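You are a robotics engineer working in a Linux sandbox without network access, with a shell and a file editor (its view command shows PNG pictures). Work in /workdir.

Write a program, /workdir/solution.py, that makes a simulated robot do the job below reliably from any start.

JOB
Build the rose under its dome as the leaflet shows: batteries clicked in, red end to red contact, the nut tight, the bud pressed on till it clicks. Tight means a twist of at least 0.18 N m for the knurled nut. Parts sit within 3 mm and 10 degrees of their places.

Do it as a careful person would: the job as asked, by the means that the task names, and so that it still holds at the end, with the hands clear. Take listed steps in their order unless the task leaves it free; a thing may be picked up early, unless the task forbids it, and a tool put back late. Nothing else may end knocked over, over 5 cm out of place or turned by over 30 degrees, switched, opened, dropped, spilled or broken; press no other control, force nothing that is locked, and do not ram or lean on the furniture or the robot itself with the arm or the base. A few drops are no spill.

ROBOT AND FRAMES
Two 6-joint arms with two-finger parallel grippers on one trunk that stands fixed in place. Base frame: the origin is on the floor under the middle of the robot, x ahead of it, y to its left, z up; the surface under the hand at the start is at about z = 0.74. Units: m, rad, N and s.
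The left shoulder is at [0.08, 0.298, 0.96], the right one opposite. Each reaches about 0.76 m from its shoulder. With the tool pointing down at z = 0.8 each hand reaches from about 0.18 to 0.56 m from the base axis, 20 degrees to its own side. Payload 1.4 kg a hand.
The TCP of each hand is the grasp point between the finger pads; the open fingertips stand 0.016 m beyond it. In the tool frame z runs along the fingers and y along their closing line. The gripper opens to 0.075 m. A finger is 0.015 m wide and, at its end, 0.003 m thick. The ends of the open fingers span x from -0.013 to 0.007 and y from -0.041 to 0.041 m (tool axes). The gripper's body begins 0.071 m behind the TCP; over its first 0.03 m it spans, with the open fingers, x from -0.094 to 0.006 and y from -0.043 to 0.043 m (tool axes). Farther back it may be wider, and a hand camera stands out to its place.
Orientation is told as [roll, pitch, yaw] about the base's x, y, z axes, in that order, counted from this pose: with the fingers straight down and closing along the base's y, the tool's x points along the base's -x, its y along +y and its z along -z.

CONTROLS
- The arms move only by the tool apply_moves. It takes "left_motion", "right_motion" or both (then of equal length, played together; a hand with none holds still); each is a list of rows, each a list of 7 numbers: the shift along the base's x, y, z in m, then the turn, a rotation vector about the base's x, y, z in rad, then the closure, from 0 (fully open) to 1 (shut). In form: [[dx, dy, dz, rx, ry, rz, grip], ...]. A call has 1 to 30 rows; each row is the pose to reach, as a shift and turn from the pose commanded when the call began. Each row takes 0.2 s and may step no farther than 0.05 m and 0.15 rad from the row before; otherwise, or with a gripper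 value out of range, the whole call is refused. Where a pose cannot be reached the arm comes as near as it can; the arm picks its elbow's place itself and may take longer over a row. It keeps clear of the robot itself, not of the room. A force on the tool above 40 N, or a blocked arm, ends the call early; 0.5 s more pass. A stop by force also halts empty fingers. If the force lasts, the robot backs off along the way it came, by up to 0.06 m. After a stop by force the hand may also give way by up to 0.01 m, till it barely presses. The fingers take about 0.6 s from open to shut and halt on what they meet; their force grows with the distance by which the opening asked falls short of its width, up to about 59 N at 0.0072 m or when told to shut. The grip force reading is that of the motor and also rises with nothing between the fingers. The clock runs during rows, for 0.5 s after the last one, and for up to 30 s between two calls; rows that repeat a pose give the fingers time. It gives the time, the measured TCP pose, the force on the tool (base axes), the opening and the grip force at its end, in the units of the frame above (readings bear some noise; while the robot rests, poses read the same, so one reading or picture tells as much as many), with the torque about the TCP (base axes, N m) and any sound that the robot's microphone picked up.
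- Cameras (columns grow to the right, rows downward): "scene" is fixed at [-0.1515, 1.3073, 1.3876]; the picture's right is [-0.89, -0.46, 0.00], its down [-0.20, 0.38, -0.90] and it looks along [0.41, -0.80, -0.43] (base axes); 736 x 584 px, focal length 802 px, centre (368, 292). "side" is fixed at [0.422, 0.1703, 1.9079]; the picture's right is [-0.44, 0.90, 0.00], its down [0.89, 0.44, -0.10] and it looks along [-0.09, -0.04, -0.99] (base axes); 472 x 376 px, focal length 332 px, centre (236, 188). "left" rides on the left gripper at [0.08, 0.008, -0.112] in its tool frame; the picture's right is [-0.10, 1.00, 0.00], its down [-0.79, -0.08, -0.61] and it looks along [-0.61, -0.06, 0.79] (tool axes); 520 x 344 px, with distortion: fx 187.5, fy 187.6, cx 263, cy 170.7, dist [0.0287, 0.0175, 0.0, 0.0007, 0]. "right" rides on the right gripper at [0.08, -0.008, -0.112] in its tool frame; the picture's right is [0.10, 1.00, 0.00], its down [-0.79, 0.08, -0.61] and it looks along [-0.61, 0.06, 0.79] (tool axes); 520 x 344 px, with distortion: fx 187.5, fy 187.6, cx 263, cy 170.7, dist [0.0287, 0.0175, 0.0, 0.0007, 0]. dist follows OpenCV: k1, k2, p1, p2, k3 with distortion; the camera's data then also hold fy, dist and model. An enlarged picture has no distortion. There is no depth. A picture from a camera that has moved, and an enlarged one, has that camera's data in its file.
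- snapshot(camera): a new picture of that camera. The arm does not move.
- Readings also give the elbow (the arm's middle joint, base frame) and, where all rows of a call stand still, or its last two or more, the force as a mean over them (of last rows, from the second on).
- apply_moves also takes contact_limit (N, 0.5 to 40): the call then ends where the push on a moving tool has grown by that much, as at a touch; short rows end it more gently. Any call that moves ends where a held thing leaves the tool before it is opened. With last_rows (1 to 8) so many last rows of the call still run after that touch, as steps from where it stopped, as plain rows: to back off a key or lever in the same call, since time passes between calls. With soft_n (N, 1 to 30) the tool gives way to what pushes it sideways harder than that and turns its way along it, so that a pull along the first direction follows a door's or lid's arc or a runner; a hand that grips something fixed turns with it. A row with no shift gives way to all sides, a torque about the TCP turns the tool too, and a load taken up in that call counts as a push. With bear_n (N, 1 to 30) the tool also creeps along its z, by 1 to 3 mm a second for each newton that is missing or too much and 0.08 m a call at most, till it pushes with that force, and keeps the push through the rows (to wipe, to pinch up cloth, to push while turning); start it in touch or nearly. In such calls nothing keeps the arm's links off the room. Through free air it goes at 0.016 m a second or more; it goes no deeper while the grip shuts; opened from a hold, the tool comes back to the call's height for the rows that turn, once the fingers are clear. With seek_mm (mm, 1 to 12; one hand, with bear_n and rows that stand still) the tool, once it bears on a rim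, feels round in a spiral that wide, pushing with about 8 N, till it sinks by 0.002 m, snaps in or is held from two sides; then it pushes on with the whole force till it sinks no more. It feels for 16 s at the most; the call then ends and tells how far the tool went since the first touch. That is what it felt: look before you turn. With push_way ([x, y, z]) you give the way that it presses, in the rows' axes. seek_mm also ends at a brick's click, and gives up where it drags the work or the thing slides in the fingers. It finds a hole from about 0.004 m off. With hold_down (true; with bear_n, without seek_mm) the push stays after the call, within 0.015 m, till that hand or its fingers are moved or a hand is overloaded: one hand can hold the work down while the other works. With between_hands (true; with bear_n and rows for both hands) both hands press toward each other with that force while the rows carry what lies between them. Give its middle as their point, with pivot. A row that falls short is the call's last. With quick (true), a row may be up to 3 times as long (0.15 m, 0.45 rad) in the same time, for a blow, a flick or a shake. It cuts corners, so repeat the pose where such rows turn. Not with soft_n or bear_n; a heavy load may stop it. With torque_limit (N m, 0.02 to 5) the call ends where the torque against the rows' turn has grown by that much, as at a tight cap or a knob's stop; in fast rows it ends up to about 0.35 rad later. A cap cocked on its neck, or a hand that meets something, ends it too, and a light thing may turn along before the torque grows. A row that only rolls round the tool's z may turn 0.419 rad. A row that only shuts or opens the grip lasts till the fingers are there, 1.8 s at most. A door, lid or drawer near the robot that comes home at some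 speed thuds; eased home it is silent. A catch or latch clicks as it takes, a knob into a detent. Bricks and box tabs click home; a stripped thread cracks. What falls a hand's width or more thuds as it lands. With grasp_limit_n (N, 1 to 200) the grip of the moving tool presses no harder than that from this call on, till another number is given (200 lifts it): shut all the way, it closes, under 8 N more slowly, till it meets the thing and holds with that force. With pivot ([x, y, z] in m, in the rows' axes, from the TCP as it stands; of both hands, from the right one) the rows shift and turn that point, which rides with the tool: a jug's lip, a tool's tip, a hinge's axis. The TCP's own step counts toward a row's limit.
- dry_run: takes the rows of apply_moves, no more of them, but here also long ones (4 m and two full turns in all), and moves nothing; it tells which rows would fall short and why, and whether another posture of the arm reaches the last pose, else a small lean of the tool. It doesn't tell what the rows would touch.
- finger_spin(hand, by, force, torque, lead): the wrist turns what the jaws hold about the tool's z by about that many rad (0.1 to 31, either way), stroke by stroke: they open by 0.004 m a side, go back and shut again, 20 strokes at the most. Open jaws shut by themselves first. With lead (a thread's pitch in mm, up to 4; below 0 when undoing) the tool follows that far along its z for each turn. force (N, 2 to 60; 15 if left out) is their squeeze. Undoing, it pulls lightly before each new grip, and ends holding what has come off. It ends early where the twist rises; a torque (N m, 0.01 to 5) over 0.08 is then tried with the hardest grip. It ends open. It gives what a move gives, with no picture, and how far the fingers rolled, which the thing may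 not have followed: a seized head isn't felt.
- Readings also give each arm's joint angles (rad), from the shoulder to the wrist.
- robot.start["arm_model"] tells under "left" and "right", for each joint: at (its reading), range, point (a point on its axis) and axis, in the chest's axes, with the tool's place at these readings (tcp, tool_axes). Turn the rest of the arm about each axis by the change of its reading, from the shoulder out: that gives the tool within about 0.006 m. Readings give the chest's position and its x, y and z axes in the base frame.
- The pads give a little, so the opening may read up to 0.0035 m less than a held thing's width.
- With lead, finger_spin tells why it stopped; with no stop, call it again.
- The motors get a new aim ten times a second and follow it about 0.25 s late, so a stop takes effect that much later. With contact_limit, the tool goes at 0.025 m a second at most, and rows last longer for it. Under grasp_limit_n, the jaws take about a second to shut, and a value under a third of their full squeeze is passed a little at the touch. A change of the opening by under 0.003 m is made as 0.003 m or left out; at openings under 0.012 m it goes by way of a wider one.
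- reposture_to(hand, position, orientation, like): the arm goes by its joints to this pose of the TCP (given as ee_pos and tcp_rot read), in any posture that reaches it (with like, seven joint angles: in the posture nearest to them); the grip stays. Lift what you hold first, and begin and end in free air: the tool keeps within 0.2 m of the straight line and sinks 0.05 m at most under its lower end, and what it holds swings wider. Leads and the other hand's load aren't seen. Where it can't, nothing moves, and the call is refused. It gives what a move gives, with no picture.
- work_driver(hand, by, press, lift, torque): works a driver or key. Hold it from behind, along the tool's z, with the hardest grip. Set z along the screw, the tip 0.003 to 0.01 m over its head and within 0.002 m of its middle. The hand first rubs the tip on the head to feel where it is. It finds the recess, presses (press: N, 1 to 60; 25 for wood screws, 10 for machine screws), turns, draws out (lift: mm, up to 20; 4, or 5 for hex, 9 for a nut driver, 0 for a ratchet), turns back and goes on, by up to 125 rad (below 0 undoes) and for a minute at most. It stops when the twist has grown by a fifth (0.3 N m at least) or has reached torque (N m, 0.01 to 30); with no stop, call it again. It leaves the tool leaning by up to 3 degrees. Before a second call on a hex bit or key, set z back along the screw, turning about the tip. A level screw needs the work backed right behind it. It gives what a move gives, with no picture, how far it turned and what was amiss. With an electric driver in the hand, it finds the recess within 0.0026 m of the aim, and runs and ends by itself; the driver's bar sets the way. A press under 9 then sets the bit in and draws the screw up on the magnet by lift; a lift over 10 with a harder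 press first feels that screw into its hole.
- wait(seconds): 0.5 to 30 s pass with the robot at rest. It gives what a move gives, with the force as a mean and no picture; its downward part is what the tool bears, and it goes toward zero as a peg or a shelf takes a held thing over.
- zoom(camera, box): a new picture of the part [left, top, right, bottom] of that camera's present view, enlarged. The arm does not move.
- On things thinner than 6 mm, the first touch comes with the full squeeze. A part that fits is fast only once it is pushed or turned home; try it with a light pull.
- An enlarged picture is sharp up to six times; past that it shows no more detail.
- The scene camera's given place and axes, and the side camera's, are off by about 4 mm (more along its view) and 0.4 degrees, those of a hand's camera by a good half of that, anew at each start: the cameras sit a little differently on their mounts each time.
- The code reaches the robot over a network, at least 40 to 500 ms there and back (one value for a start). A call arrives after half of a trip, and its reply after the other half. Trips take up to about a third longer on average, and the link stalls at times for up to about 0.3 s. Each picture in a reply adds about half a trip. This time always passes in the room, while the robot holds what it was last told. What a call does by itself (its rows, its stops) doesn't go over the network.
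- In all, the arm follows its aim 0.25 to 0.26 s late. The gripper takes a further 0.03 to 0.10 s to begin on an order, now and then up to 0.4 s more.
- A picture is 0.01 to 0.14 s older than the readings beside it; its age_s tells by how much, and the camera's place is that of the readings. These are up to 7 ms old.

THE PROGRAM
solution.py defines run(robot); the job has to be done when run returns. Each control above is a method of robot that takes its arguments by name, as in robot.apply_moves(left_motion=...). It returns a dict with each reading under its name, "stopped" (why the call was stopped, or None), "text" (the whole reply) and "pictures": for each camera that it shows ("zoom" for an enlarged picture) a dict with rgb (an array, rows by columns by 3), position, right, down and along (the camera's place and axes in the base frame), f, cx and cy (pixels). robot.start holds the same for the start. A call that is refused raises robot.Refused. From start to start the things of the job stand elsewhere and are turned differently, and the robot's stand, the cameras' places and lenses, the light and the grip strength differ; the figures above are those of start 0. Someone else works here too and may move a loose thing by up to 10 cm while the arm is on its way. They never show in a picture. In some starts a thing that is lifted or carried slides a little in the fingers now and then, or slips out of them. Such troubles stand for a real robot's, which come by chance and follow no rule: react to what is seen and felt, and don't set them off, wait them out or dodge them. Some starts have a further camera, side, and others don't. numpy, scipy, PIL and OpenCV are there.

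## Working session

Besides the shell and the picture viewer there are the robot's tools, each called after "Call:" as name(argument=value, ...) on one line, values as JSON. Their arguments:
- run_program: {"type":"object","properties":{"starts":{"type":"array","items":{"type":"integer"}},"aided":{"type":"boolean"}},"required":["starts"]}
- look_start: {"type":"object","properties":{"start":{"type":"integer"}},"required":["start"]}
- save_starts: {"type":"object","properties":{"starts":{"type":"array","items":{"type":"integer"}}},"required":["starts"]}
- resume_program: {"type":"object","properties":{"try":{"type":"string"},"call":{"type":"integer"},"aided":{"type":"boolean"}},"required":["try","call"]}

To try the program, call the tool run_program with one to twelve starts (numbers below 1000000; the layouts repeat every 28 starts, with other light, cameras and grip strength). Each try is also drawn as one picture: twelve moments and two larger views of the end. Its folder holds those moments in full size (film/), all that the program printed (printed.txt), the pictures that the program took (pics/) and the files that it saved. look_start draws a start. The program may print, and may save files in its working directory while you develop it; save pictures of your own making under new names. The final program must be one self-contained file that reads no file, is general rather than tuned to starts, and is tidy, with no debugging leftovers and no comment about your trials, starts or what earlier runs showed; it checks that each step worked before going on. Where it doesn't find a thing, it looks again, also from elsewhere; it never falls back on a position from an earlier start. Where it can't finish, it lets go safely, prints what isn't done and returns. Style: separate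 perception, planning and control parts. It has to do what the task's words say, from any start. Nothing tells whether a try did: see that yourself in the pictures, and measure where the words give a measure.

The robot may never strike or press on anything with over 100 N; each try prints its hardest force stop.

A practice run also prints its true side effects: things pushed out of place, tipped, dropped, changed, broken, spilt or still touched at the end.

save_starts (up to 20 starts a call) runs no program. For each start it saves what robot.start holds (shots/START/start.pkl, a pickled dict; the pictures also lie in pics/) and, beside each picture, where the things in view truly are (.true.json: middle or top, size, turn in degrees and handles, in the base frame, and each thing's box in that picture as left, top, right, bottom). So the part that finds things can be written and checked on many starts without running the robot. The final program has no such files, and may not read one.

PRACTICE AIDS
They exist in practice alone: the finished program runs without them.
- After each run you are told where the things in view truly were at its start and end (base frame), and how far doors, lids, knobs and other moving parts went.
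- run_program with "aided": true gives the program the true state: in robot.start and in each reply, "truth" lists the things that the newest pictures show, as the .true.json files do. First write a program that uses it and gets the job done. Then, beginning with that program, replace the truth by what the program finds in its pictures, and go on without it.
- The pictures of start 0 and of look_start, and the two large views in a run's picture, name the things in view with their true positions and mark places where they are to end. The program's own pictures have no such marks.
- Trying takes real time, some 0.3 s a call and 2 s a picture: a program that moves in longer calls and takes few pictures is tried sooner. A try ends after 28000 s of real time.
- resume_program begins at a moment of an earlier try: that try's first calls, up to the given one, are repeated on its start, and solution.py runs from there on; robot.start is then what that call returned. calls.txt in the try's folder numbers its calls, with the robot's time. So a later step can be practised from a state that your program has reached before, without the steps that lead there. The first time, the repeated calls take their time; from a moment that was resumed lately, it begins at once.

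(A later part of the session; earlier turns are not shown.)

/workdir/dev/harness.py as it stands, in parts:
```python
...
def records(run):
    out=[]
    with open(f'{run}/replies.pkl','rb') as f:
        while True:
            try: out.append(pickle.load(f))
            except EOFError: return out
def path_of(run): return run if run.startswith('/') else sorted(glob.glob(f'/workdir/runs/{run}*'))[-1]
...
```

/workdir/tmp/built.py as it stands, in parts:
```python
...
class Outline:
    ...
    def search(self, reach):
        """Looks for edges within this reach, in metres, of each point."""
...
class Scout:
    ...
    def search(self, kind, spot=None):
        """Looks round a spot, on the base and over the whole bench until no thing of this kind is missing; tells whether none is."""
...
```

View /workdir/tmp/a.jpg

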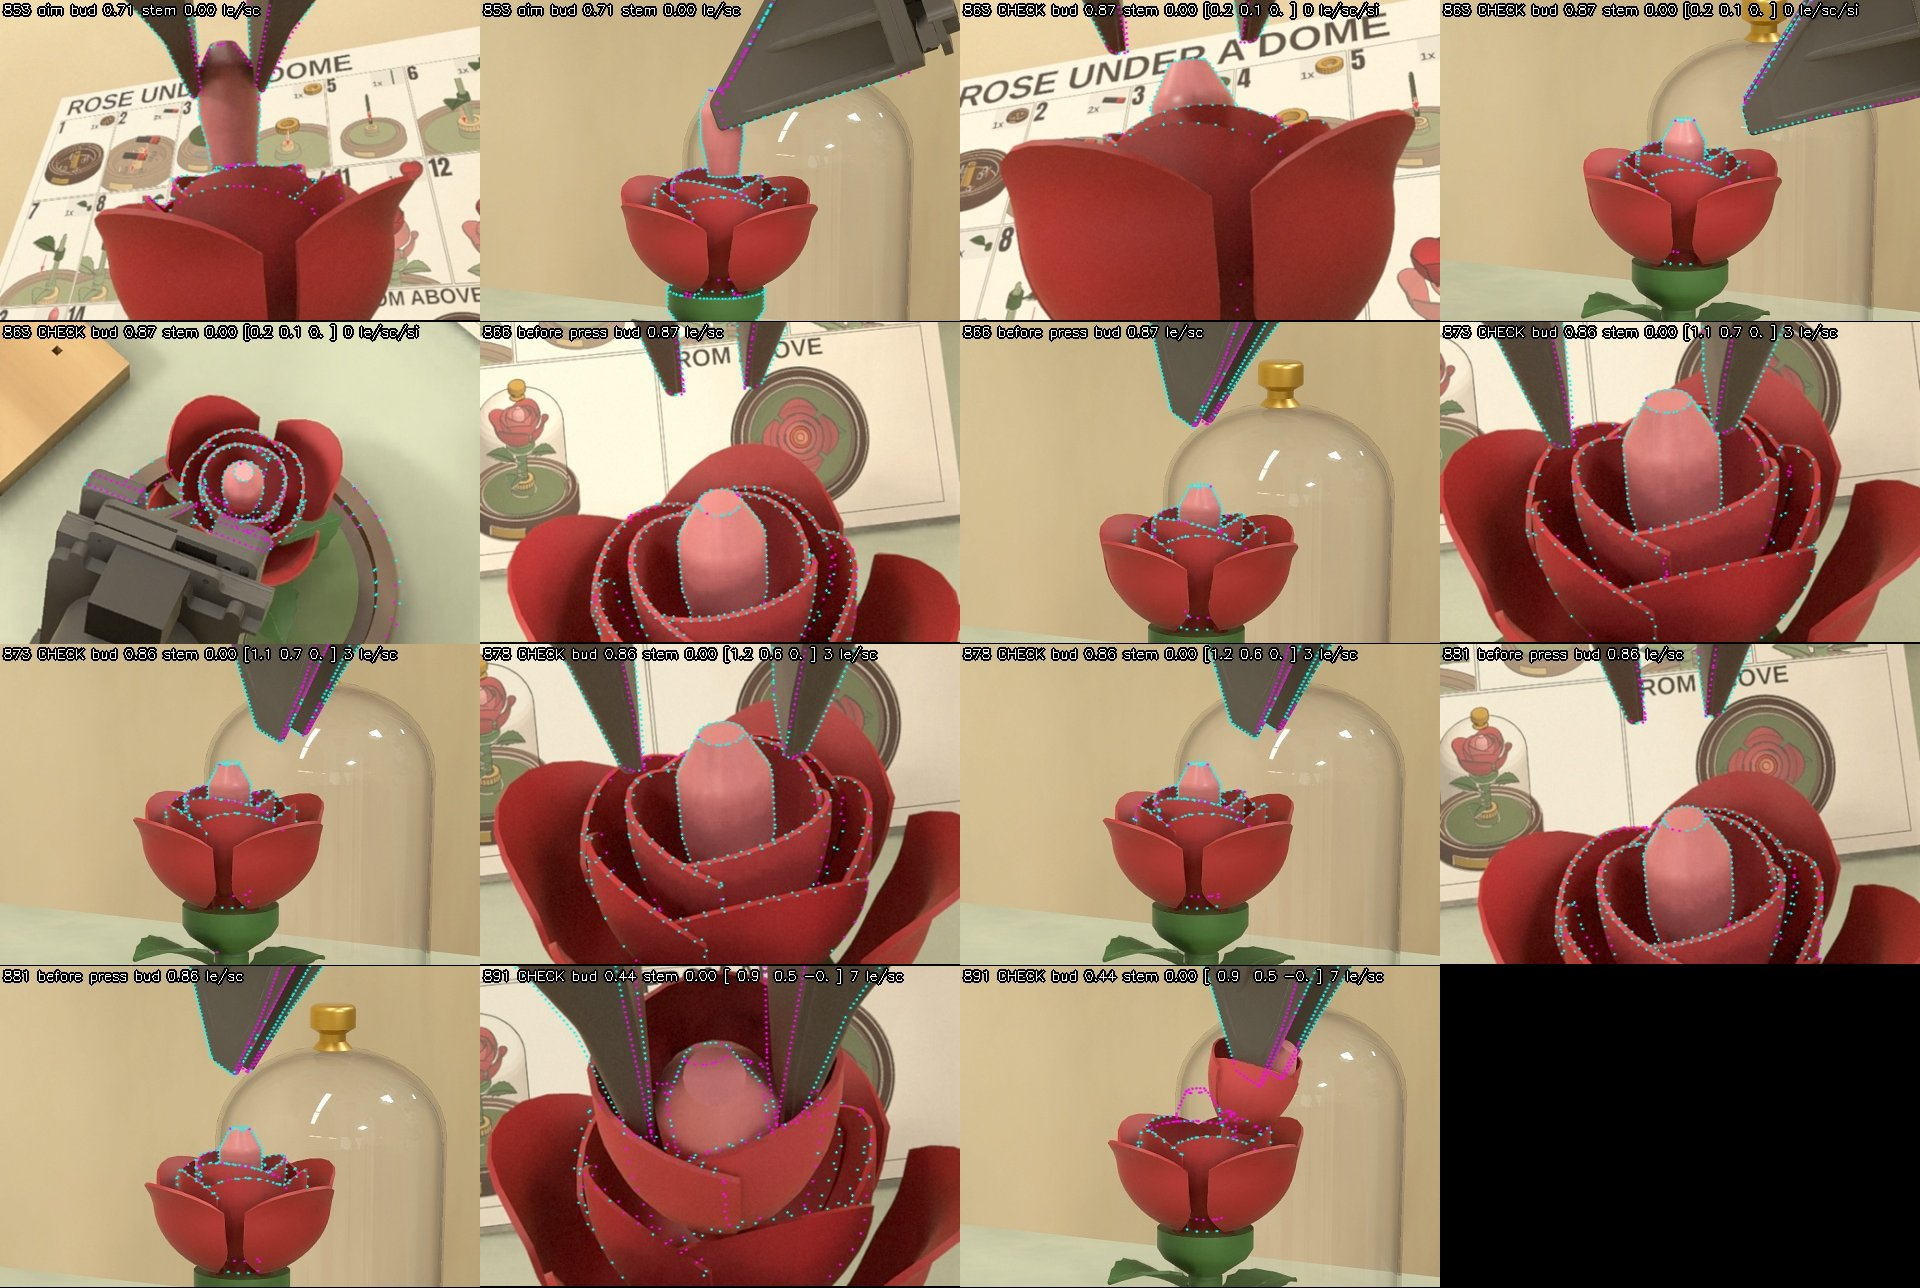

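```bash
cd /workdir/dev; python3 - <<'E'
from harness import *
for n,name,kw,r in records(path_of('033_start35')):
    if n in (869,884,886): print(n,r['text'][:900]); print(kw)
E
cat ../src/shapes.py | sed -n 60,164p
```

```text
869 t: 1206.8
left_ee_pos: [0.5086, 0.0885, 0.9188]
left_tcp_rot: [-0.047, -0.473, 0.036]
left_force: [-0.4, 0.6, 0.5]
left_torque: [-0.07, -0.04, 0.02]
left_width: 0.0108
left_grip_force: 0.0
left_joint angles: [0.463, 0.635, 0.0, 1.25, 0.812, 1.749, 0.447]
left_elbow: [0.218, 0.221, 1.1719]
right_ee_pos: [0.2515, -0.3811, 1.1592]
right_tcp_rot: [0.017, -0.81, -0.424]
right_force: [-0.1, 0.7, -0.7]
right_torque: [-0.02, 0.03, 0.01]
right_width: 0.0114
right_grip_force: 0.0
right_joint angles: [-0.407, -0.557, 0.0, 1.613, 1.276, 1.567, 0.012]
right_elbow: [-0.0499, -0.2529, 1.184]
left joints allow a turn about the tool's z of: [2.618, -1.571]
chest position: [-0.0, 0.0, 0.9599]
chest axes: [[1.0, 0.0, 0.0], [0.0, 1.0, 0.0], [0.0, 0.0, 1.0]]
stops so far: 1, the hardest at 40 N
stopped in row 7 (left hand): the force on the tool passed its limit at 40 N (the readings are from after the stop)
{'left_motion': [[-0.0076785495041173935, 0.003273427185442712, -0.01508208043281245, 0.02247832773434391, 0.0490401076041802, -0.003490717542874039, 0.8533333333333333], [-0.015852679956280258, 0.0065280451751201785, -0.029609788127558656, 0.04292466974121192, 0.09811920509132357, -0.0075788070608280795, 0.8533333333333333], [-0.024423806575484153, 0.009927007980649327, -0.043260734152402947, 0.06265521590576374, 0.14679409659977047, -0.011610197879685966, 0.8533333333333333], [-0.03301328705605139, 0.013277092010108071, -0.055855375658862005, 0.08082942506384395, 0.19353492794420407, -0.015266238544894136, 0.8533333333333333], [-0.04166109558736836, 0.01664726638476416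, -0.06693544478160351, 0.0974458321376381, 0.23803536566260364, -0.017490746425806815, 0.8533333333333333], [-0.050484648142482214, 0.020105170556522084, -0.07723655500613291, 0.11366301801468583, 0.2819694533478148, -0.019505217383690838, 0.8533333333333333], [-0.050484648142482214, 0.020105170556522084, -0.07723655500613291, 0.11366301801468583, 0.2819694533478148, -0.019505217383690838, 0.8533333333333333]]}
884 t: 1219.5
left_ee_pos: [0.5056, 0.0923, 0.9096]
left_tcp_rot: [-0.04, -0.445, 0.026]
left_force: [1.0, -1.4, 12.6]
left_torque: [0.02, -0.06, -0.02]
left_width: 0.0102
left_grip_force: 0.0
left_joint angles: [0.454, 0.646, 0.0, 1.262, 0.815, 1.735, 0.435]
left_elbow: [0.2207, 0.2212, 1.1709]
right_ee_pos: [0.2515, -0.3811, 1.1592]
right_tcp_rot: [0.017, -0.81, -0.424]
right_force: [0.1, -0.9, 0.2]
right_torque: [0.02, -0.01, 0.01]
right_width: 0.0114
right_grip_force: 0.1
right_joint angles: [-0.407, -0.557, 0.0, 1.613, 1.276, 1.567, 0.012]
right_elbow: [-0.0499, -0.2529, 1.184]
left joints allow a turn about the tool's z of: [2.618, -1.571]
chest position: [-0.0002, 0.0, 0.9599]
chest axes: [[1.0, 0.0, 0.0002], [0.0, 1.0, 0.0001], [-0.0002, -0.0001, 1.0]]
stops so far: 1, the hardest at 40 N
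{'left_motion': [[-0.008026794894227196, 0.0029057109074031584, -0.013920692884082708, 0.019382673097352907, 0.05127510931035625, -0.0032074877165882043, 0.8533333333333333], [-0.016076225646143083, 0.005839326420820412, -0.028284345051391324, 0.03703755828198917, 0.09920789528898506, -0.006082665749059962, 0.8533333333333333], [-0.024555245940293846, 0.009018347462464965, -0.042095766355299546, 0.05475578683213782, 0.1472138840952593, -0.00861743204191434, 0.8533333333333333], [-0.03320081949209924, 0.012303438641016629, -0.05529491532809083, 0.07202158578820447, 0.19431527281162028, -0.010856707052455833, 0.8533333333333333], [-0.04202169459203264, 0.015662779304070368, -0.06737148514396263, 0.08840974701936319, 0.24000523325308015, -0.012897185624860485, 0.8533333333333333], [-0.05093250063779531, 0.01913575840462861, -0.07846823094389199, 0.10451727452453577, 0.2845650244842957, -0.014578610251316156, 0.8533333333333333], [-0.05093250063779531, 0.01913575840462861, -0.07846823094389199, 0.10451727452453577, 0.2845650244842957, -0.014578610251316156, 0.8533333333333333]]}
886 t: 1223.0
left_ee_pos: [0.5027, 0.0911, 0.9028]
left_tcp_rot: [-0.046, -0.452, 0.025]
left_force: [-0.8, 0.3, 22.2]
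left_torque: [0.06, -0.07, -0.1]
left_width: 0.0105
left_grip_force: 0.0
left_joint angles: [0.459, 0.632, 0.0, 1.314, 0.768, 1.735, 0.436]
left_elbow: [0.218, 0.222, 1.1729]
right_ee_pos: [0.2515, -0.3811, 1.1592]
right_tcp_rot: [0.017, -0.81, -0.424]
right_force: [0.9, 0.0, 0.3]
right_torque: [-0.02, -0.01, 0.0]
right_width: 0.0114
right_grip_force: 0.1
right_joint angles: [-0.407, -0.557, 0.0, 1.613, 1.276, 1.567, 0.012]
right_elbow: [-0.0499, -0.2529, 1.184]
left joints allow a turn about the tool's z of: [2.618, -1.571]
chest position: [-0.0004, -0.0001, 0.9599]
chest axes: [[1.0, 0.0, 0.0004], [0.0, 1.0, 0.0001], [-0.0004, -0.0001, 1.0]]
stops so far: 1, the hardest at 40 N
{'left_motion': [[-0.003300547658709352, 0.0024807570854905314, -0.013148753599275587, 0.015055026275255816, 0.021665593527530603, 0.0048835802190149505, 0.8533333333333333], [-0.00994256658516307, 0.005411052567160929, -0.02591000775182073, 0.030987720013010905, 0.05756724722043354, 0.005480231013964049, 0.8533333333333333], [-0.017346122518759, 0.008717753660195865, -0.038636899260497515, 0.04795467231185858, 0.09544110059831219, 0.006090163951178022, 0.8533333333333333], [-0.02510668827458984, 0.012224740913075016, -0.05056287246617397, 0.0648535394649556, 0.1328011759700319, 0.006749548076732093, 0.8533333333333333], [-0.03338725278409621, 0.015936596676412118, -0.06216169708596586, 0.0819975500714185, 0.17115358372822181, 0.0073228199425750965, 0.8533333333333333], [-0.042192293560306404, 0.019882356036524884, -0.07339035014677031, 0.09967188765516795, 0.21078094302978317, 0.007866854082087026, 0.8533333333333333], [-0.05167723063031904, 0.02418805102989921, -0.08434848850409682, 0.11839196245120492, 0.2521475232513595, 0.00846261991249894, 0.8533333333333333], [-0.05167723063031904, 0.02418805102989921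, -0.08434848850409682, 0.11839196245120492, 0.2521475232513595, 0.00846261991249894, 0.8533333333333333]]}


def calyx_shape():
    cup = lathe([(3.25, 0), (7.1, 0), (7, 2), (16.4, 6.6), (19.5, 11), (19.5, 19), (3.25, 19)], GREEN, 32, True, (0, 6))
    holes = [block((PETAL_CIRCLE - 2.25, -2.25, 18), (PETAL_CIRCLE + 2.25, 2.25, 19.02), DARK).at(at(yaw=90 * k))
             for k in range(4)]
    return Mesh(cup, *holes)


def petal_wall(up, across):
    """Points of a petal's wall for shares up (0 to 1) and across (-1 to 1); the tab's root is the origin."""
    t = up * (1 - 0.23 * across ** 2 - 0.02 * across ** 4)
    radius = 14.86 + 13.59 * t ** 0.72 + 4 * t * (1 - t) * (11.64 - 3.86 * t) + 14.28 * t ** 6
    angle = np.interp(up, [0, 0.1, 0.2, 0.3, 0.4, 1], [10.3, 24, 32.3, 37.2, 39.5, 39.8]) * across * DEG
    return np.stack([radius * np.cos(angle) - PETAL_CIRCLE, radius * np.sin(angle), 0.68 + 39.56 * t], -1)


def petal_shape():
    """The flower's outside is +x."""
    wall = petal_wall(np.linspace(0, 1, 11)[:, None], np.linspace(-1, 1, 9))
    tab = lathe([(0, -12), (1.1, -12), (2, -11.1), (2, 1.5), (0, 1.5)], RED, 8, square=range(5))
    return Mesh(sheet(wall, 1.33, RED), tab)


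def ring_shape(lobes, height, radius, half_angle, bulge, overlap):
    across = np.linspace(-1, 1, 7)
    t = np.linspace(0, 1, 7)[:, None] ** 1.3 * (1 - 0.2 * across ** 2)
    out = (7.5 + (radius - 7.5) * np.sin(t * np.pi / 2) + 4 * t * (1 - t) * bulge * (1.85 - 1.7 * t)
           + across * (overlap + (1 - overlap) * t))
    angle = half_angle * DEG * across
    wall = np.stack([out * np.cos(angle), out * np.sin(angle), 5.3 + (height - 5.3) * t], -1)
    hub = lathe([(4.47, 0), (7.5, 0), (7.5, 10), (4.47, 10)], RED, 16, True)
    return Mesh(hub, *[sheet(wall, 1, RED).at(at(yaw=360 * k / lobes)) for k in range(lobes)])


def dome_shape():
    crown = [(61 * np.cos(t), 112 + 48 * np.sin(t)) for t in np.linspace(0, np.pi / 2, 8)]
    knob = [(0, 159.2), (10.8, 159.2), (6.8, 162.9), (6.8, 167), (11.8, 170), (11.8, 180), (9.3, 182), (0, 182)]
    return Mesh(lathe([(61, 0)] + crown, GLASS, 40), lathe(knob, BRASS, 24))


def far_board_shape():
    return Mesh(block((-55, -135, 0), (55, 135, 16), WOOD), *[rod(4, 15, 28, WOOD).at(at(-30, y)) for y in (-10, 90)])


def near_board_shape():
    pegs = [(-30, -47.5, 3, 26), (-30, 37.5, 3, 26), (-30, 122.5, 3, 26), (30, 57.5, 3, 21), (30, -52.5, 2.2, 18)]
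    return Mesh(block((-55, -137.5, 0), (55, 137.5, 12), WOOD),
                *[rod(half, 11, top, WOOD, True).at(at(x, y)) for x, y, half, top in pegs])


def cradle_shape():
    return Mesh(block((-40, -35, 0), (40, 35, 8), WOOD),
                *[block((x - 1.5, y - 3, 7), (x + 1.5, y + 3, 15.5), WOOD) for x in (-31, -13, 13, 31) for y in (-16, 16)])


def tray_shape():
    corners = np.array([(-1, -1, 0), (1, -1, 0), (1, 1, 0), (-1, 1, 0)])
    return Mesh(capped([corners * (48 - inset, 58.5 - inset, 0) + (0, 0, z)
                        for inset, z in ((0, 0), (0, 23), (2.5, 23), (2.5, 3))], RED))


def leaflet_shape():
    """The stand with a margin round it; the sheet's lower edge lies along y and leans back toward +x."""
    section = [(-2, 0), (-2, 4), (150, 275), (175, 275), (200, 0)]
    return Mesh(capped([[(x, y, z) for x, z in section] for y in (-218, 218)], WHITE))


class Kind:
    """A sort of thing: its shape, its main colour, its symmetry about z (0 for round) and how it tends to lie."""

    def __init__(self, name, mesh, colour, symmetry=1, rests=((0, 0),), count=1):
        self.name, self.mesh, self.colour, self.symmetry, self.count = name, mesh, colour, symmetry, count
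        self.rests = [at(pitch=pitch) @ at(yaw=spin) for pitch, spin in rests]
        for rest in self.rests:
            rest[2, 3] = -apply(rest, mesh.points)[:, 2].min()
        self.footprint = max(np.linalg.norm(((mesh.points - mesh.middle) @ rest[:2, :3].T), axis=1).max() for rest in self.rests)
        count = symmetry if 0 < symmetry < 5 and symmetry != 3 else 24
        self.turns = np.array([at(yaw=360 * k / count) for k in range(count)])

    def unrest(self, transform):
        """The angle by which a pose leans from the nearest way in which this kind tends to lie."""
        if self.symmetry == 1:
            return min(np.arccos(np.clip(rest[2, :3] @ transform[2, :3], -1, 1)) for rest in self.rests)
        return min(abs(np.arccos(rest[2, 2]) - np.arccos(np.clip(transform[2, 2], -1, 1))) for rest in self.rests)


BASE = Kind("base", base_shape(), BROWN)
BATTERY = Kind("battery", battery_shape(), RED, 0, [(90, 0)], 2)
COVER = Kind("cover", Mesh(lathe([(8.6, 0), (56, 0), (56, 4), (17, 4), (15, 14), (8.6, 14)], GREEN, 40, True)), GREEN, 0)
NUT = Kind("nut", Mesh(lathe([(8.4, 0), (15.5, 0), (15.5, 8.4), (14.5, 9.4), (8.4, 9.4)], BRASS, 32, True)), BRASS, 0)
STEM = Kind("stem", stem_shape(), GREEN, 4)
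LEAF = Kind("leaf", leaf_shape(), GREEN, 1, [(21, 0), (23.5, 28), (23.5, -28)], 3)
CALYX = Kind("calyx", calyx_shape(), GREEN, 4)
PETAL = Kind("petal", petal_shape(), RED, 1, [(65.5, 9), (65.5, -9)], 4)
LARGE_RING = Kind("large ring", ring_shape(5, 41.6, 25.5, 46.1, 2.95, 0.26), RED, 5)
SMALL_RING = Kind("small ring", ring_shape(3, 36.6, 17.5, 76.8, 1.45, 0.09), RED, 3)
BUD = Kind("bud", Mesh(lathe([(0, 7), (2.6, 7), (2.6, 0.8), (3.4, 0), (6.2, 0), (6.9, 6), (8.5, 14), (8.5, 25.7),
                              (4, 34), (0, 34)], PINK, 20)), PINK, 0, [(90, 0), (0, 0)])
DOME = Kind("dome", dome_shape(), BRASS, 0)
FAR_BOARD = Kind("far board", far_board_shape(), WOOD)
NEAR_BOARD = Kind("near board", near_board_shape(), WOOD)
CRADLE = Kind("cradle", cradle_shape(), WOOD, 2)
TRAY = Kind("tray", tray_shape(), RED, 2)
LEAFLET = Kind("leaflet", leaflet_shape(), WHITE)
```

```bash
cd /workdir; for d in runs/0[123]*; do f=$d/notes.txt; [ -f $f ] || continue; if grep -q 'PLAN bud' $f; then echo "== $d"; sed -n '/PLAN bud/,/===== bud/p' $f | grep -E 'PLAN|seat|poke|snap|TROUBLE|stage|=====' | cut -c1-100 | head -14; fi; done
```

```text
== runs/024_start2
[304] PLAN bud right 4.1 4.3
[312] stage [ 285. -110. 748.6]
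[316] PLAN bud right 4.4 7.0
[324] stage [ 345. -155. 748.6]
[328] PLAN bud right 4.1 7.0
[336] stage [ 345. -155. 748.6]
[339] PLAN bud right 4.1 7.0
[347] stage [ 285. -110. 748.6]
[351] PLAN bud right 4.1 7.0
[359] stage [ 345. -155. 748.6]
[363] PLAN bud right 4.1 7.0
[371] stage [ 285. -110. 748.6]
[375] TROUBLE no hand can seat the bud
[376] PLAN bud right 4.1 7.0
== runs/025_start6
[288] PLAN bud left 4.0 12.1
[296] stage [345. 340. 748.6]
[300] PLAN bud left 4.0 13.0
[308] stage [345. 340. 748.6]
[311] PLAN bud left 4.0 13.0
[319] stage [345. 340. 748.6]
[322] PLAN bud left 4.0 13.0
[330] stage [345. 340. 748.6]
[333] PLAN bud left 4.0 13.0
[341] stage [345. 340. 748.6]
[344] PLAN bud left 4.0 13.0
[354] stage [345. 340. 748.6]
[357] TROUBLE no hand can seat the bud
[358] PLAN bud left 4.0 13.0
== runs/026_start10
[124] PLAN bud left 2.4 5.6
[132] seat 0.9 97.7 4.0
[148] poke right 0.0 11.0
[156] snap 4 [ 448.6 -203.8 929. ]
[158] snap 8 [ 447.7 -203.5 928.5]
[160] snap 13 [ 446.8 -204. 926.4]
[162] snap 20 [ 445.9 -203.3 925.7]
[164] snap 28 [ 445.6 -203.3 923.5]
[167] TROUBLE it does not click
[170] poke right 0.0 11.0
[177] snap 4 [ 451.7 -204.8 927.1]
[179] snap 8 [ 451.4 -203.9 926.7]
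[181] snap 13 [ 450.3 -206.4 926.4] snap
[184] ===== bud t=250
== runs/026_start9
[137] PLAN bud right 2.2 20.9
[145] seat 0.5 73.2 4.0
[159] poke right 0.0 21.0
[168] snap 4 [ 541.9 -329.1 928.5]
[170] snap 8 [ 540.4 -331.6 928.5]
[172] snap 13 [ 537. -329.2 925.4]
[174] snap 20 [ 532.1 -326.2 923.1]
[176] snap 28 [ 524.5 -327.2 918.3]
[180] TROUBLE it does not click
[183] poke right 0.0 21.0
[191] snap 4 [ 544.8 -331.3 926.4]
[193] snap 8 [ 545.7 -330.7 926.4]
[195] snap 13 [ 545.9 -331.9 925.1] snap
[199] ===== bud t=167
== runs/027_start13
[127] PLAN bud right 2.4 32.4
[135] seat 0.3 58.4 0.0
[145] snap 13 [467.3 -76.7 910.7]
[147] snap 20 [466. -75.7 908.2] snap
[152] ===== bud t=171
== runs/027_start16
[125] PLAN bud right 2.9 9.4
[134] seat 0.6 85.0 0.0
[143] snap 13 [ 481.6 -205.3 902.1]
[145] TROUBLE stopped in row 8 (right hand): the arm was blocked; the commanded pose is now the meas
[150] seat 0.6 85.0 0.0
[170] pushed [-2. 3.5 -1.6] snap
[172] snap 13 [ 473.2 -211. 882.1]
[174] snap 20 [ 472.6 -209.1 871.9]
[176] TROUBLE stopped in row 10 (right hand): the arm was blocked; the commanded pose is now the mea
[181] seat 0.5 74.8 0.0
[199] snap 13 [ 469.3 -209.9 884.4]
[201] snap 20 [ 473.3 -212.9 879.8]
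[203] snap 28 [ 474.5 -214.3 872.5]
[221] TROUBLE it is not in its seat
== runs/027_start17
[122] PLAN bud left 1.9 27.9
[130] seat 0.3 60.2 0.0
[144] snap 13 [ 439.7 -105.6 904.3]
[146] TROUBLE stopped in row 8 (left hand): the arm was blocked; the commanded pose is now the measu
[159] seat 0.4 61.2 0.0
[171] pushed [ -9.7 -4.6 -22.8] snap
[173] snap 13 [ 430.3 -113.3 883.3]
[175] TROUBLE stopped in row 8 (left hand): the arm was blocked; the commanded pose is now the measu
[180] seat 0.4 61.1 0.0
[192] snap 13 [433.3 -90.7 884.9]
[194] snap 20 [440.2 -91.7 878.5]
[196] TROUBLE stopped in row 10 (left hand): the arm was blocked; the commanded pose is now the meas
== runs/027_start18
[136] PLAN bud right 5.8 30.4
[139] TROUBLE no hand can pick up the bud
[140] TROUBLE no hand can pick up the bud
[141] TROUBLE no hand can pick up the bud
== runs/028_start19
[134] PLAN bud left 3.5 2.9
[153] seat 0.0 11.9 3.1
[167] poke right 0.0 11.0
[177] snap 16 [ 456. -204.2 918.7] snap 41.7
[195] TROUBLE it is not in its seat
[253] TROUBLE stopped in row 12 (right hand): the held thing left the tool; the commanded pose is no
[421] TROUBLE the stem is not to be found
[588] TROUBLE the stem is not to be found
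== runs/028_start20
[160] PLAN bud left 4.7 31.8
[168] stage [345. 145. 748.6]
[172] PLAN bud left 2.0 19.0
[180] seat 0.5 71.2 3.1
[193] poke left 0.0 21.0
[200] snap 16 [471.7 77.9 919.9] snap 62.7
[201] TROUBLE stopped in row 4 (left hand): the held thing left the tool; the commanded pose is now 
[205] ===== bud t=196
== runs/028_start21
[124] PLAN bud left 3.7 14.7
[133] stage [570. 250. 748.6]
[137] PLAN bud left 2.0 19.0
[145] seat 0.5 72.3 3.1
[158] poke right 0.0 11.0
[166] snap 16 [ 365. -200.8 920.9] snap 32.2
[182] TROUBLE it is not in its seat
[257] TROUBLE stopped in row 9 (right hand): the held thing left the tool; the commanded pose is now
[429] TROUBLE the stem is not to be found
[600] TROUBLE the stem is not to be found
== runs/028_start22
[123] PLAN bud left 2.5 8.9
[134] TROUBLE something is in the way of the left hand
[135] PLAN bud left 2.4 9.2
[143] seat 0.6 84.7 3.1
[157] poke right 0.0 11.0
[165] snap 16 [ 419.2 -213.1 922.8] snap 40.5
[166] TROUBLE stopped in row 3 (right hand): the held thing left the tool; the commanded pose is now
[170] ===== bud t=214
== runs/029_start23
[150] PLAN bud left 3.9 3.3
[169] seat 0.2 36.9 3.1
[184] poke left 0.1 21.0
[193] snap 16 [463.7 11.3 921.8] snap 66.3
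[197] ===== bud t=232
== runs/029_start25
[126] PLAN bud right 2.9 7.9
[134] seat 0.6 85.3 3.1
[147] poke right 0.0 21.0
[155] snap 16 [ 451.9 -106.8 918.6] snap 56.3
[160] ===== bud t=160
== runs/029_start26
[125] PLAN bud right 2.4 33.1
[133] seat 0.4 61.5 3.1
[148] poke right 0.0 21.0
[156] snap 16 [ 508. -338.9 920.9] 61.6
[158] snap 21 [ 507.2 -338.6 919. ] 78.6
[163] TROUBLE it does not click
[167] poke right 0.0 21.0
[175] snap 16 [ 506.9 -342.4 921.8] snap 61.8
[180] ===== bud t=168
== runs/031_start29
[880] PLAN bud left 0.7 37.6 w 17.4 makeshift None
[888] stage [448. -45.9 748.6]
[892] PLAN bud right 4.0 19.0 w 17.0 None
[903] seat 1.3 73.4 0.0
[917] poke right 0.0 21.0
[932] ===== bud t=1570
== runs/031_start30
[608] PLAN bud right 4.3 2.9 w 15.5 None
[621] stage [ 338.5 -169.7 748.6]
[625] PLAN bud right 2.6 31.0 w 17.0 None
[633] seat 1.0 60.8 0.0
[642] snap 16 [ 456.3 -232.8 906.6] snap 66.1
[647] ===== bud t=947
== runs/033_start32
[726] PLAN bud left 4.8 3.2 w 15.5 None
[729] PLAN bud left 5.1 36.6 w 15.5 None
[739] TROUBLE something is in the way of the left hand
[740] PLAN bud left 0.3 12.6 w 35.1 makeshift None
[748] stage [428.5 249.7 748.6]
[752] PLAN bud left 3.9 31.0 w 17.0 None
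[760] seat 1.1 60.2 0.0
[776] poke right 0.0 11.0
[784] snap 16 [ 441.6 -211.7 924.3] True 42.3
[788] ===== bud t=1114
== runs/033_start34
[784] PLAN bud left 3.1 33.3 w 17.0 None
[790] seat 0.8 59.4 0.0
[802] poke right 0.0 21.0
[810] snap 16 [477.6 -97.6 926.6] True 62.6
[814] ===== bud t=1195
== runs/033_start35
[829] PLAN bud left 4.4 26.3 w 15.5 None
[841] PLAN bud left 4.1 21.8 w 17.0 None
[849] seat 1.0 70.3 0.0
[863] poke left 0.1 31.0
[873] TROUBLE it does not click
[878] poke left 0.1 31.0
[885] snap 16 [508. 100.2 910.3] False 77.3
[887] snap 21 [505.2 98.1 903.8] False 98.9
[906] TROUBLE it is not in its seat
[1040] PLAN bud left 2.4 44.0 w 17.0 None
[1043] PLAN bud left 2.4 47.2 w 17.0 None
[1052] TROUBLE the fingers missed the bud
[1053] PLAN bud left 0.3 53.8 w 17.1 makeshift None
[1056] PLAN bud left 0.3 46.7 w 17.4 makeshift None
== runs/033_start36
[704] PLAN bud left 4.0 14.9 w 15.5 None
[712] stage [453. 278.3 748.6]
[716] PLAN bud left 4.0 13.0 w 15.5 None
[726] stage [453. 278.3 748.6]
[729] PLAN bud left 4.0 13.0 w 15.5 None
[737] stage [453. 278.3 748.6]
[740] PLAN bud left 4.0 13.0 w 15.5 None
[748] stage [453. 278.3 748.6]
[751] PLAN bud left 4.0 13.0 w 15.5 None
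[759] stage [453. 278.3 748.6]
[762] PLAN bud left 4.0 13.0 w 15.5 None
[770] stage [453. 278.3 748.6]
[773] PLAN bud left 4.0 13.0 w 15.5 None
[781] stage [453. 278.3 748.6]
== runs/033_start37
[722] PLAN bud right 3.9 33.4 w 17.0 None
[730] seat 1.0 61.1 0.0
[739] snap 16 [ 543.7 -306.9 905.4] True 78.6
[744] ===== bud t=1101
```

```bash
cd /workdir; for d in runs/03[13]*; do f=$d/notes.txt; [ -f $f ] || continue; echo "== $d"; sed -n '1,/===== cover/p' $f | grep -E 'PLAN|seat|poke|snap|TROUBLE|stage|=====|on top' | cut -c1-100 | head -24; done
```

```text
== runs/031_start28
[103] PLAN back battery left 1.1 25.6 w 14.0 None
[111] seat 0.5 29.5 0.0
[122] snap 16 [469.1 110. 772.1] snap 51.9
[127] ===== back battery t=148
[128] PLAN front battery right 1.7 49.3 w 14.0 None
[137] seat 0.6 48.9 0.0
[152] poke left 0.0 1.0
[160] on top [0.3 -0.5 0.1 0deg]
[162] snap 16 [409.8 102. 787.1] 49.4
[164] snap 21 [410. 101.4 786.4] 63.2
[169] TROUBLE it does not click
[172] poke left 0.1 11.0
[177] on top [-1.3 -0.1 0.6 0deg]
[179] snap 16 [411.9 139.6 783.6] 43.7
[181] snap 21 [411.4 138.1 783.2] 56.4
[185] TROUBLE it does not click
[188] poke left 0.0 1.0
[193] on top [-1.0 0.1 0.8 1deg]
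[195] snap 16 [406.8 105.6 785.3] 43.6
[197] snap 21 [406.1 105.4 784.7] 56.1
[201] TROUBLE it does not click
[204] poke left 0.0 1.0
[209] on top [-0.3 -0.8 0.9 0deg]
[211] snap 16 [407.6 105.2 785.5] 44.2
== runs/031_start29
[103] PLAN front battery right 1.9 24.8 w 14.0 None
[111] seat 1.4 24.9 0.0
[122] snap 16 [ 567.5 -238.3 772.1] snap 64.2
[126] ===== front battery t=165
[127] PLAN back battery right 0.5 12.8 w 14.0 None
[136] seat 0.1 20.2 0.0
[148] snap 16 [ 506. -237.9 773.5] snap 81.0
[153] ===== back battery t=210
[154] PLAN cover right 0.2 11.0 w 32.0 None
[163] seat 0.0 11.4 0.0
[185] ===== cover t=264
== runs/031_start30
[103] PLAN back battery right 2.0 1.0 w 14.0 None
[111] seat 0.9 16.1 0.0
[121] snap 16 [ 492.7 -214.1 773.7] snap 49.5
[126] ===== back battery t=125
[127] PLAN front battery right 1.3 20.2 w 14.0 None
[135] seat 0.2 19.9 0.0
[145] snap 16 [ 426.3 -225.5 774.9] snap 69.5
[150] ===== front battery t=160
[151] PLAN cover right 0.2 1.0 w 32.0 None
[160] seat 0.0 1.3 0.0
[174] ===== cover t=192
== runs/031_start31
[104] PLAN front battery right 1.3 24.5 w 14.0 None
[112] seat 0.9 24.8 0.0
[122] snap 16 [ 602. -103.7 770.2] snap 96.6
[127] ===== front battery t=104
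[128] PLAN back battery right 1.0 24.8 w 14.0 None
[138] seat 0.5 28.9 0.0
[148] snap 16 [576.3 -48.1 768.8] snap 95.2
[152] ===== back battery t=137
[153] PLAN cover right 0.5 31.0 w 32.0 None
[162] seat 0.1 30.7 0.0
[163] TROUBLE stopped in row 17 (right hand): the held thing left the tool; the commanded pose is no
[165] TROUBLE the cover is not where it was
[528] TROUBLE the cover is not to be found
[701] TROUBLE the cover is not to be found
[874] TROUBLE the cover is not to be found
[1047] TROUBLE the cover is not to be found
[1220] TROUBLE the cover is not to be found
== runs/033_start32
[102] PLAN back battery right 1.2 19.8 w 14.0 None
[111] seat 0.1 20.0 0.0
[120] snap 16 [ 436.5 -173.2 775.6] True 42.9
[124] ===== back battery t=119
[125] PLAN front battery right 2.8 19.1 w 14.0 None
[134] seat 0.8 19.7 0.0
[148] snap 16 [ 444.4 -242.9 774.3] True 43.6
[153] ===== front battery t=158
[154] PLAN cover right 0.2 1.0 w 32.0 None
[164] seat 0.0 1.2 0.0
[175] ===== cover t=193
== runs/033_start33
[103] PLAN back battery right 0.6 12.4 w 14.0 None
[109] seat 0.1 19.8 0.0
[120] snap 16 [ 395.8 -208.7 772.8] True 27.7
[124] ===== back battery t=130
[125] PLAN front battery right 1.2 20.9 w 14.0 None
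[135] seat 0.1 20.3 0.0
[149] snap 16 [ 329.8 -227. 779.6] True 56.7
[154] ===== front battery t=174
[155] PLAN cover right 0.2 1.1 w 32.0 None
[167] seat 0.0 1.4 0.0
[180] ===== cover t=208
== runs/033_start34
[103] PLAN back battery right 1.6 13.2 w 14.0 None
[111] seat 1.3 13.5 6.0
[126] poke right 0.0 1.0
[131] on top [-0.5 -0.1 0.5 0deg]
[133] snap 16 [ 499.3 -100.9 775. ] False 61.5
[135] snap 21 [499.5 -99.2 771.6] False 80.0
[139] TROUBLE it does not click
[143] poke right 0.0 1.0
[148] on top [-0.2 0.2 0.8 0deg]
[150] snap 16 [503.4 -70.9 783.4] True 66.7
[154] ===== back battery t=144
[155] PLAN front battery right 1.5 16.0 w 14.0 None
[164] seat 0.5 15.8 0.0
[174] snap 16 [ 447.2 -103.7 775.5] True 80.2
[178] ===== front battery t=178
[179] PLAN cover right 0.2 1.0 w 32.0 None
[189] seat 0.0 1.1 0.0
[201] ===== cover t=210
== runs/033_start35
[104] PLAN front battery right 1.6 36.7 w 14.0 None
[114] seat 0.8 37.3 0.0
[130] poke left 0.0 21.0
[138] on top [0.8 0.6 0.8 0deg]
[140] snap 16 [543.1 82.2 782.1] False 79.3
[144] TROUBLE it does not click
[148] poke left 0.0 21.0
[154] on top [-0.2 0.2 1.0 0deg]
[156] snap 16 [555. 99.9 781.6] True 80.1
[161] ===== front battery t=150
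[162] PLAN back battery right 4.8 16.0 w 14.0 None
[174] stage [390.1 39.9 747.1]
[178] PLAN back battery left 0.5 13.0 w 14.0 None
[182] TROUBLE the battery is not where it was
[201] PLAN back battery left 0.5 11.9 w 14.0 None
[211] seat 0.4 19.9 0.0
[223] snap 16 [493.8 101.5 773.4] True 86.4
[228] ===== back battery t=267
[229] PLAN cover right 0.6 31.0 w 32.0 None
[239] seat 0.2 31.0 0.0
[252] ===== cover t=299
== runs/033_start36
[102] PLAN back battery right 1.6 13.5 w 14.0 None
[110] seat 1.4 14.3 6.0
[125] poke right 0.0 1.0
[132] on top [1.9 -0.1 0.9 0deg]
[134] snap 16 [ 506. -128.9 783.2] True 56.3
[139] ===== back battery t=174
[140] PLAN front battery right 1.8 12.9 w 14.0 None
[149] seat 1.3 12.6 6.0
[162] poke right 0.0 1.0
[167] on top [-1.4 0.5 1.9 0deg]
[169] snap 16 [ 447.8 -138.3 784.3] True 42.4
[173] ===== front battery t=218
[174] PLAN cover right 0.2 1.0 w 32.0 None
[182] seat 0.0 1.3 0.0
[196] ===== cover t=252
== runs/033_start37
[102] PLAN front battery right 2.1 48.9 w 14.0 None
[110] seat 0.9 49.1 0.0
[127] poke right 0.0 1.0
[135] on top [0.6 -0.2 -0.1 0deg]
[137] snap 16 [ 554.7 -290.5 784.7] True 64.0
[141] ===== front battery t=154
[142] PLAN back battery right 4.3 12.2 w 14.0 None
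[151] stage [ 465. -229.9 747.1]
[155] PLAN back battery right 0.9 25.0 w 14.0 None
[163] seat 0.4 29.0 0.0
[173] snap 16 [ 525.5 -347.3 771.5] True 84.2
[178] ===== back battery t=212
[179] PLAN cover right 0.2 1.0 w 32.0 None
[191] seat 0.0 1.0 0.0
[208] ===== cover t=255
```

```bash
cd /workdir; cat src/kinematics.py | sed -n 1,100p; ls shots | head -40 | tr '\n' ' '; ls shots/0; cat dev/fake.py | head -80; cat dev/sweep.sh; cat dev/runs.txt | tr '\n' ' '
```

```text
import numpy as np
from scipy.spatial.transform import Rotation
from geometry import *

# ----------------------------------------------------------------------------
# Kinematics of the two arms.
# ----------------------------------------------------------------------------
HANDS = ("left", "right")
TOOL_DOWN = np.diag([-1.0, 1.0, -1.0])
SHOULDER_HEIGHT = 0.96
UPPER_ARM, FOREARM = 0.264, np.hypot(0.245, 0.06)
FOREARM_BEND = np.arctan2(0.06, 0.245)
WRIST_LINK = 0.074
WRIST_IN_TOOL = np.array([-0.044, 0.0, -0.1663])
JOINT_LOW = np.array([-2.583, -1.536, 0.035, -1.536, 0.035, -2.059])
JOINT_HIGH = np.array([3.019, 2.059, 3.054, 1.536, 3.107, 2.059])
JOINT_HOME = np.array([0, 0, 0.5, 0.5, 0.5, 0]) * np.pi


class Chain:
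    """Forward and closed-form inverse kinematics of one arm."""

    def __init__(self, hand):
        self.side = side = 1.0 if hand == "left" else -1.0
        self.foot = np.array([0.06, 0.3 * side, SHOULDER_HEIGHT])
        self.points = self.foot + np.array([[0, 0, 0], [0.02, 0, 0], [0.02, 0, 0.264], [0.265, 0, 0.324],
                                            [0.265, 0, 0.25], [0.265, 0, 0.2147]])
        self.axes = np.array([[0, 0, -side], [0, 1, 0], [0, 1, 0], [0, 1, 0], [side, 0, 0], [0, 0, side]], float)
        self.tool = pose(self.foot + [0.221, 0, 0.0837], TOOL_DOWN)
        self.twists = np.zeros((6, 4, 4))
        self.twists[:, :3, :3] = [skew(axis) for axis in self.axes]
        self.twists[:, :3, 3] = np.cross(self.points, self.axes)

    def carried(self, joints):
        """How each link has moved from the home posture, for one posture or a stack of them."""
        angles = (np.asarray(joints) - JOINT_HOME)[..., None, None]
        moves = np.eye(4) + np.sin(angles) * self.twists + (1 - np.cos(angles)) * (self.twists @ self.twists)
        for i in range(1, 6):
            moves[..., i, :, :] = moves[..., i - 1, :, :] @ moves[..., i, :, :]
        return moves

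    def links(self, joints):
        """Joint points, joint axes and the tool pose."""
        moves = self.carried(joints)
        points = (moves[:, :3, :3] @ self.points[..., None])[..., 0] + moves[:, :3, 3]
        return points, (moves[:, :3, :3] @ self.axes[..., None])[..., 0], moves[5] @ self.tool

    def forward(self, joints):
        return self.carried(joints)[..., 5, :, :] @ self.tool

    def jacobian(self, joints, point=None):
        points, axes, tool = self.links(joints)
        point = tool[:3, 3] if point is None else point
        return np.vstack([np.cross(axes, point - points).T, axes.T])

    def solve(self, tools):
        """Joint angles for one tool pose or a stack of them; NaN where out of reach."""
        tools = np.asarray(tools)
        x, z = tools[..., :3, 0], tools[..., :3, 2]
        wrist = tools[..., :3, 3] + tools[..., :3, :3] @ WRIST_IN_TOOL - self.foot
        heading = np.arctan2(wrist[..., 1], wrist[..., 0])
        zero = np.zeros_like(heading)
        ahead = np.stack([np.cos(heading), np.sin(heading), zero], -1)
        across = np.stack([-np.sin(heading), np.cos(heading), zero], -1)
        pitch = np.arctan2(-z[..., 2], (z * ahead).sum(-1))
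        pitch = wrap(pitch - np.pi / 2) + np.pi / 2
        swing = np.arcsin(np.clip((z * across).sum(-1), -1, 1))
        top = np.sin(pitch)[..., None] * ahead + np.cos(pitch)[..., None] * UP
        roll = np.arctan2((np.cross(top, -x) * -z).sum(-1), (top * -x).sum(-1))
        out = np.hypot(wrist[..., 0], wrist[..., 1]) - 0.02 - WRIST_LINK * np.cos(pitch)
        high = wrist[..., 2] + WRIST_LINK * np.sin(pitch)
        with np.errstate(invalid="ignore"):
            elbow = np.arccos((out ** 2 + high ** 2 - UPPER_ARM ** 2 - FOREARM ** 2) / (2 * UPPER_ARM * FOREARM))
        lean = np.arctan2(out, high) - np.arctan2(FOREARM * np.sin(elbow), UPPER_ARM + FOREARM * np.cos(elbow))
        elbow = elbow + FOREARM_BEND
        return np.stack([-self.side * heading, lean, elbow, pitch + np.pi / 2 - lean - elbow,
                         np.pi / 2 + self.side * swing, self.side * roll], -1)

    @staticmethod
    def slack(joints):
        """How far the joints stand from their nearest end; negative beyond it."""
        room = np.minimum(joints - JOINT_LOW, JOINT_HIGH - joints)
        room[..., 2] = np.minimum(room[..., 2], joints[..., 2] - FOREARM_BEND - 0.2)
        return np.nan_to_num(room.min(-1), nan=-1.0)


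CHAINS = {hand: Chain(hand) for hand in HANDS}


def read_tool(reply, hand):
    matrix = Rotation.from_euler("xyz", reply[hand + "_tcp_rot"]).as_matrix() @ TOOL_DOWN
    return pose(reply[hand + "_ee_pos"], matrix)


def read_joints(reply, hand):
    """The joint readings, steadied by the tool's reading."""
    joints = np.delete(np.array(reply[hand + "_joint angles"], float), 2)
    slopes = CHAINS[hand].jacobian(joints)
    miss = difference(read_tool(reply, hand), CHAINS[hand].forward(joints))
    return joints + slopes.T @ np.linalg.solve(slopes @ slopes.T + spread(0.45, 1.45), miss)
0 1 10 11 12 13 14 15 16 17 18 19 2 20 21 22 23 24 25 26 27 3 4 5 6 7 8 9 pics
start.pkl
"""dev: a kinematic stand-in for the robot, to find slips of the pen"""
from devjob import *
import devjob
class Fake:
    class Refused(Exception): pass
    def __init__(s,H):
        s.H=H; s.n=0; s.t=0.; s.cmd={h:a.command.copy() for h,a in H.arms.items()}; s.w={h:a.width for h,a in H.arms.items()}; s.pics=0; s.start=None
    def reply(s,**k):
        s.n+=1; r={'t':s.t,'text':'','stopped':None,**k}
        for h in HANDS:
            T=s.cmd[h]; q=CHAINS[h].solve(T); assert np.isfinite(q).all(),'unreachable'
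            r.update({h+'_ee_pos':T[:3,3].tolist(),h+'_tcp_rot':Rotation.from_matrix(T[:3,:3]@TOOL_DOWN).as_euler('xyz').tolist(),h+'_joint angles':np.insert(q,2,0).tolist(),h+'_width':s.w[h],h+'_grip_force':0,h+'_force':[0,0,0],h+'_torque':[0,0,0]})
        return r
    def apply_moves(s,**kw):
        for h in HANDS:
            rows=kw.get(h+'_motion')
            if rows:
                R=np.array(rows); assert len(R)<=30 and np.isfinite(R).all(); P=np.array([nudged(s.cmd[h],r[:6]) for r in np.vstack([np.zeros(7),R])])
                k=3 if kw.get('quick') else 1
                assert np.linalg.norm(np.diff(P[:,:3,3],axis=0),axis=1).max()<=.05*k,'step'
                if turn_angles(P[1:],P[:-1]).max()>.15*k: print('turn',turn_angles(P[1:],P[:-1]).max())
                s.cmd[h]=P[-1]; s.w[h]=(1-R[-1,6])*.075 if R[-1,6]<1 else (s.w[h] if s.H.load(h) else getattr(s,'want',0)); n=len(R)
        s.t+=.2*n+.7; return s.reply()
    def reposture_to(s,**kw): return s.reply()
    def picture(s,camera):
        s.pics+=1; s.t+=.4; return {**s.P[camera],'rgb':np.full_like(s.P[camera]['rgb'],120)}
    def snapshot(s,camera): return s.reply(pictures={camera:s.picture(camera)})
    def zoom(s,camera,box): return s.reply(pictures={'zoom':s.picture(camera)})
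def fake(run,fresh=False):
    os.makedirs(f'/workdir/tmp/fake/{run}/looks',exist_ok=True); os.chdir(f'/workdir/tmp/fake/{run}'); f=f'/workdir/tmp/lay/J{run}.pkl'
    if fresh or not os.path.exists(f):
        R=Replay(run); J=Job(R); J.rig.robot=None; pickle.dump((J,R.start['pictures']),open(f,'wb'))
    J,P=pickle.load(open(f,'rb')); F=Fake(J.hands); F.P=P; J.rig.robot=F; STATE['rig']=J.rig; open('notes.txt','w')
    Look.agreement=lambda s,t:.9; devjob.show=lambda *a:None; devjob.save=lambda *a:None
    import control
    if control.SAG.any(): control.FRICTION*=1e-3; control.FRICTION_BY_LOAD*=0; control.SAG*=0; control.SAG_BY_LOAD*=0; control.JOINT_STIFFNESS*=100
    import fitter; fitter.snap=lambda rig,*a:setattr(rig,'clicked',True); Screwing.run=lambda s:note('stroke',s.best_stroke()[2]/DEG+1); Scout.moved_things=lambda s:[]
    def take2(s,hand,thing,grasp): s.rig.robot.want=grasp.width; s.rig.shut(hand); return True
    Hands.take=take2
    def examine(s,views,doubts,reaches=None,guesses=None):
        class F: sightings=[]
        return Look(F,{t:Link(t.local) for t in doubts},{st:Link(st.tool) for st in s.rig.stances().values()})
    Sight.examine=examine; Sight.pictures=lambda *a:[]
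    return J
if __name__=='__main__':
    for run in sys.argv[1:]:
        t=time.time(); J=fake(run); job.TRIES=2; J.run(); print(run,'%.0fs'%(time.time()-t),'robot %.0fs'%J.rig.robot.t); J.rig.robot=None; pickle.dump(J,open('stuck.pkl','wb'))
#!/bin/bash
cd /workdir/dev; export OMP_NUM_THREADS=1
L="${@:-$(cat runs.txt)}"
echo $L | tr ' ' '\n' | xargs -P2 -I{} sh -c 'timeout 900 python3 fake.py {} > ../tmp/fake/{}.out 2>&1'
for r in $L; do grep -v "stands under" ../tmp/fake/$r.out | grep -v 'Not done' | uniq | tail -4 | cut -c1-120; done
011_start0 011_start1 024_start2 012_start3 024_start4 025_start5 025_start6 012_start7 012_start8 026_start9 026_start10 012_start11 027_start13 012_start14 012_start15 027_start16 027_start17 027_start18 028_start19 028_start20 028_start21 028_start22 029_start23 029_start24 029_start25 029_start26 
```

```bash
cd /workdir/dev; python3 - <<'E'
from harness import *
for d in sorted(glob.glob('/workdir/runs/0[23]*')):
    try: R=records(d)
    except Exception as e: continue
    for n,name,kw,r in R:
        if r.get('stopped') and 'blocked' in r['stopped']:
            h='left' if 'left_motion' in kw else 'right'
            import re
            row=int(re.search(r'row (\d+)',r['stopped']).group(1)); m=np.array(kw[h+'_motion'])
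            print(d[-11:],n,row,len(m),[ (round(np.linalg.norm(x[:3])*1e3),round(np.linalg.norm(x[3:6]),2)) for x in m[max(0,row-3):row]],r['stopped'][30:140])
E
```

```text
027_start16 144 8 8 [(112, np.float64(0.44)), (131, np.float64(0.51)), (131, np.float64(0.51))]  the arm was blocked; the commanded pose is now the measured one
027_start16 175 10 10 [(159, np.float64(0.61)), (181, np.float64(0.7)), (181, np.float64(0.7))] : the arm was blocked; the commanded pose is now the measured one
027_start17 145 8 8 [(120, np.float64(0.38)), (140, np.float64(0.44)), (140, np.float64(0.44))] the arm was blocked; the commanded pose is now the measured one
027_start17 174 8 8 [(117, np.float64(0.37)), (136, np.float64(0.43)), (136, np.float64(0.43))] the arm was blocked; the commanded pose is now the measured one
027_start17 195 10 10 [(169, np.float64(0.53)), (191, np.float64(0.6)), (191, np.float64(0.6))]  the arm was blocked; the commanded pose is now the measured one
```

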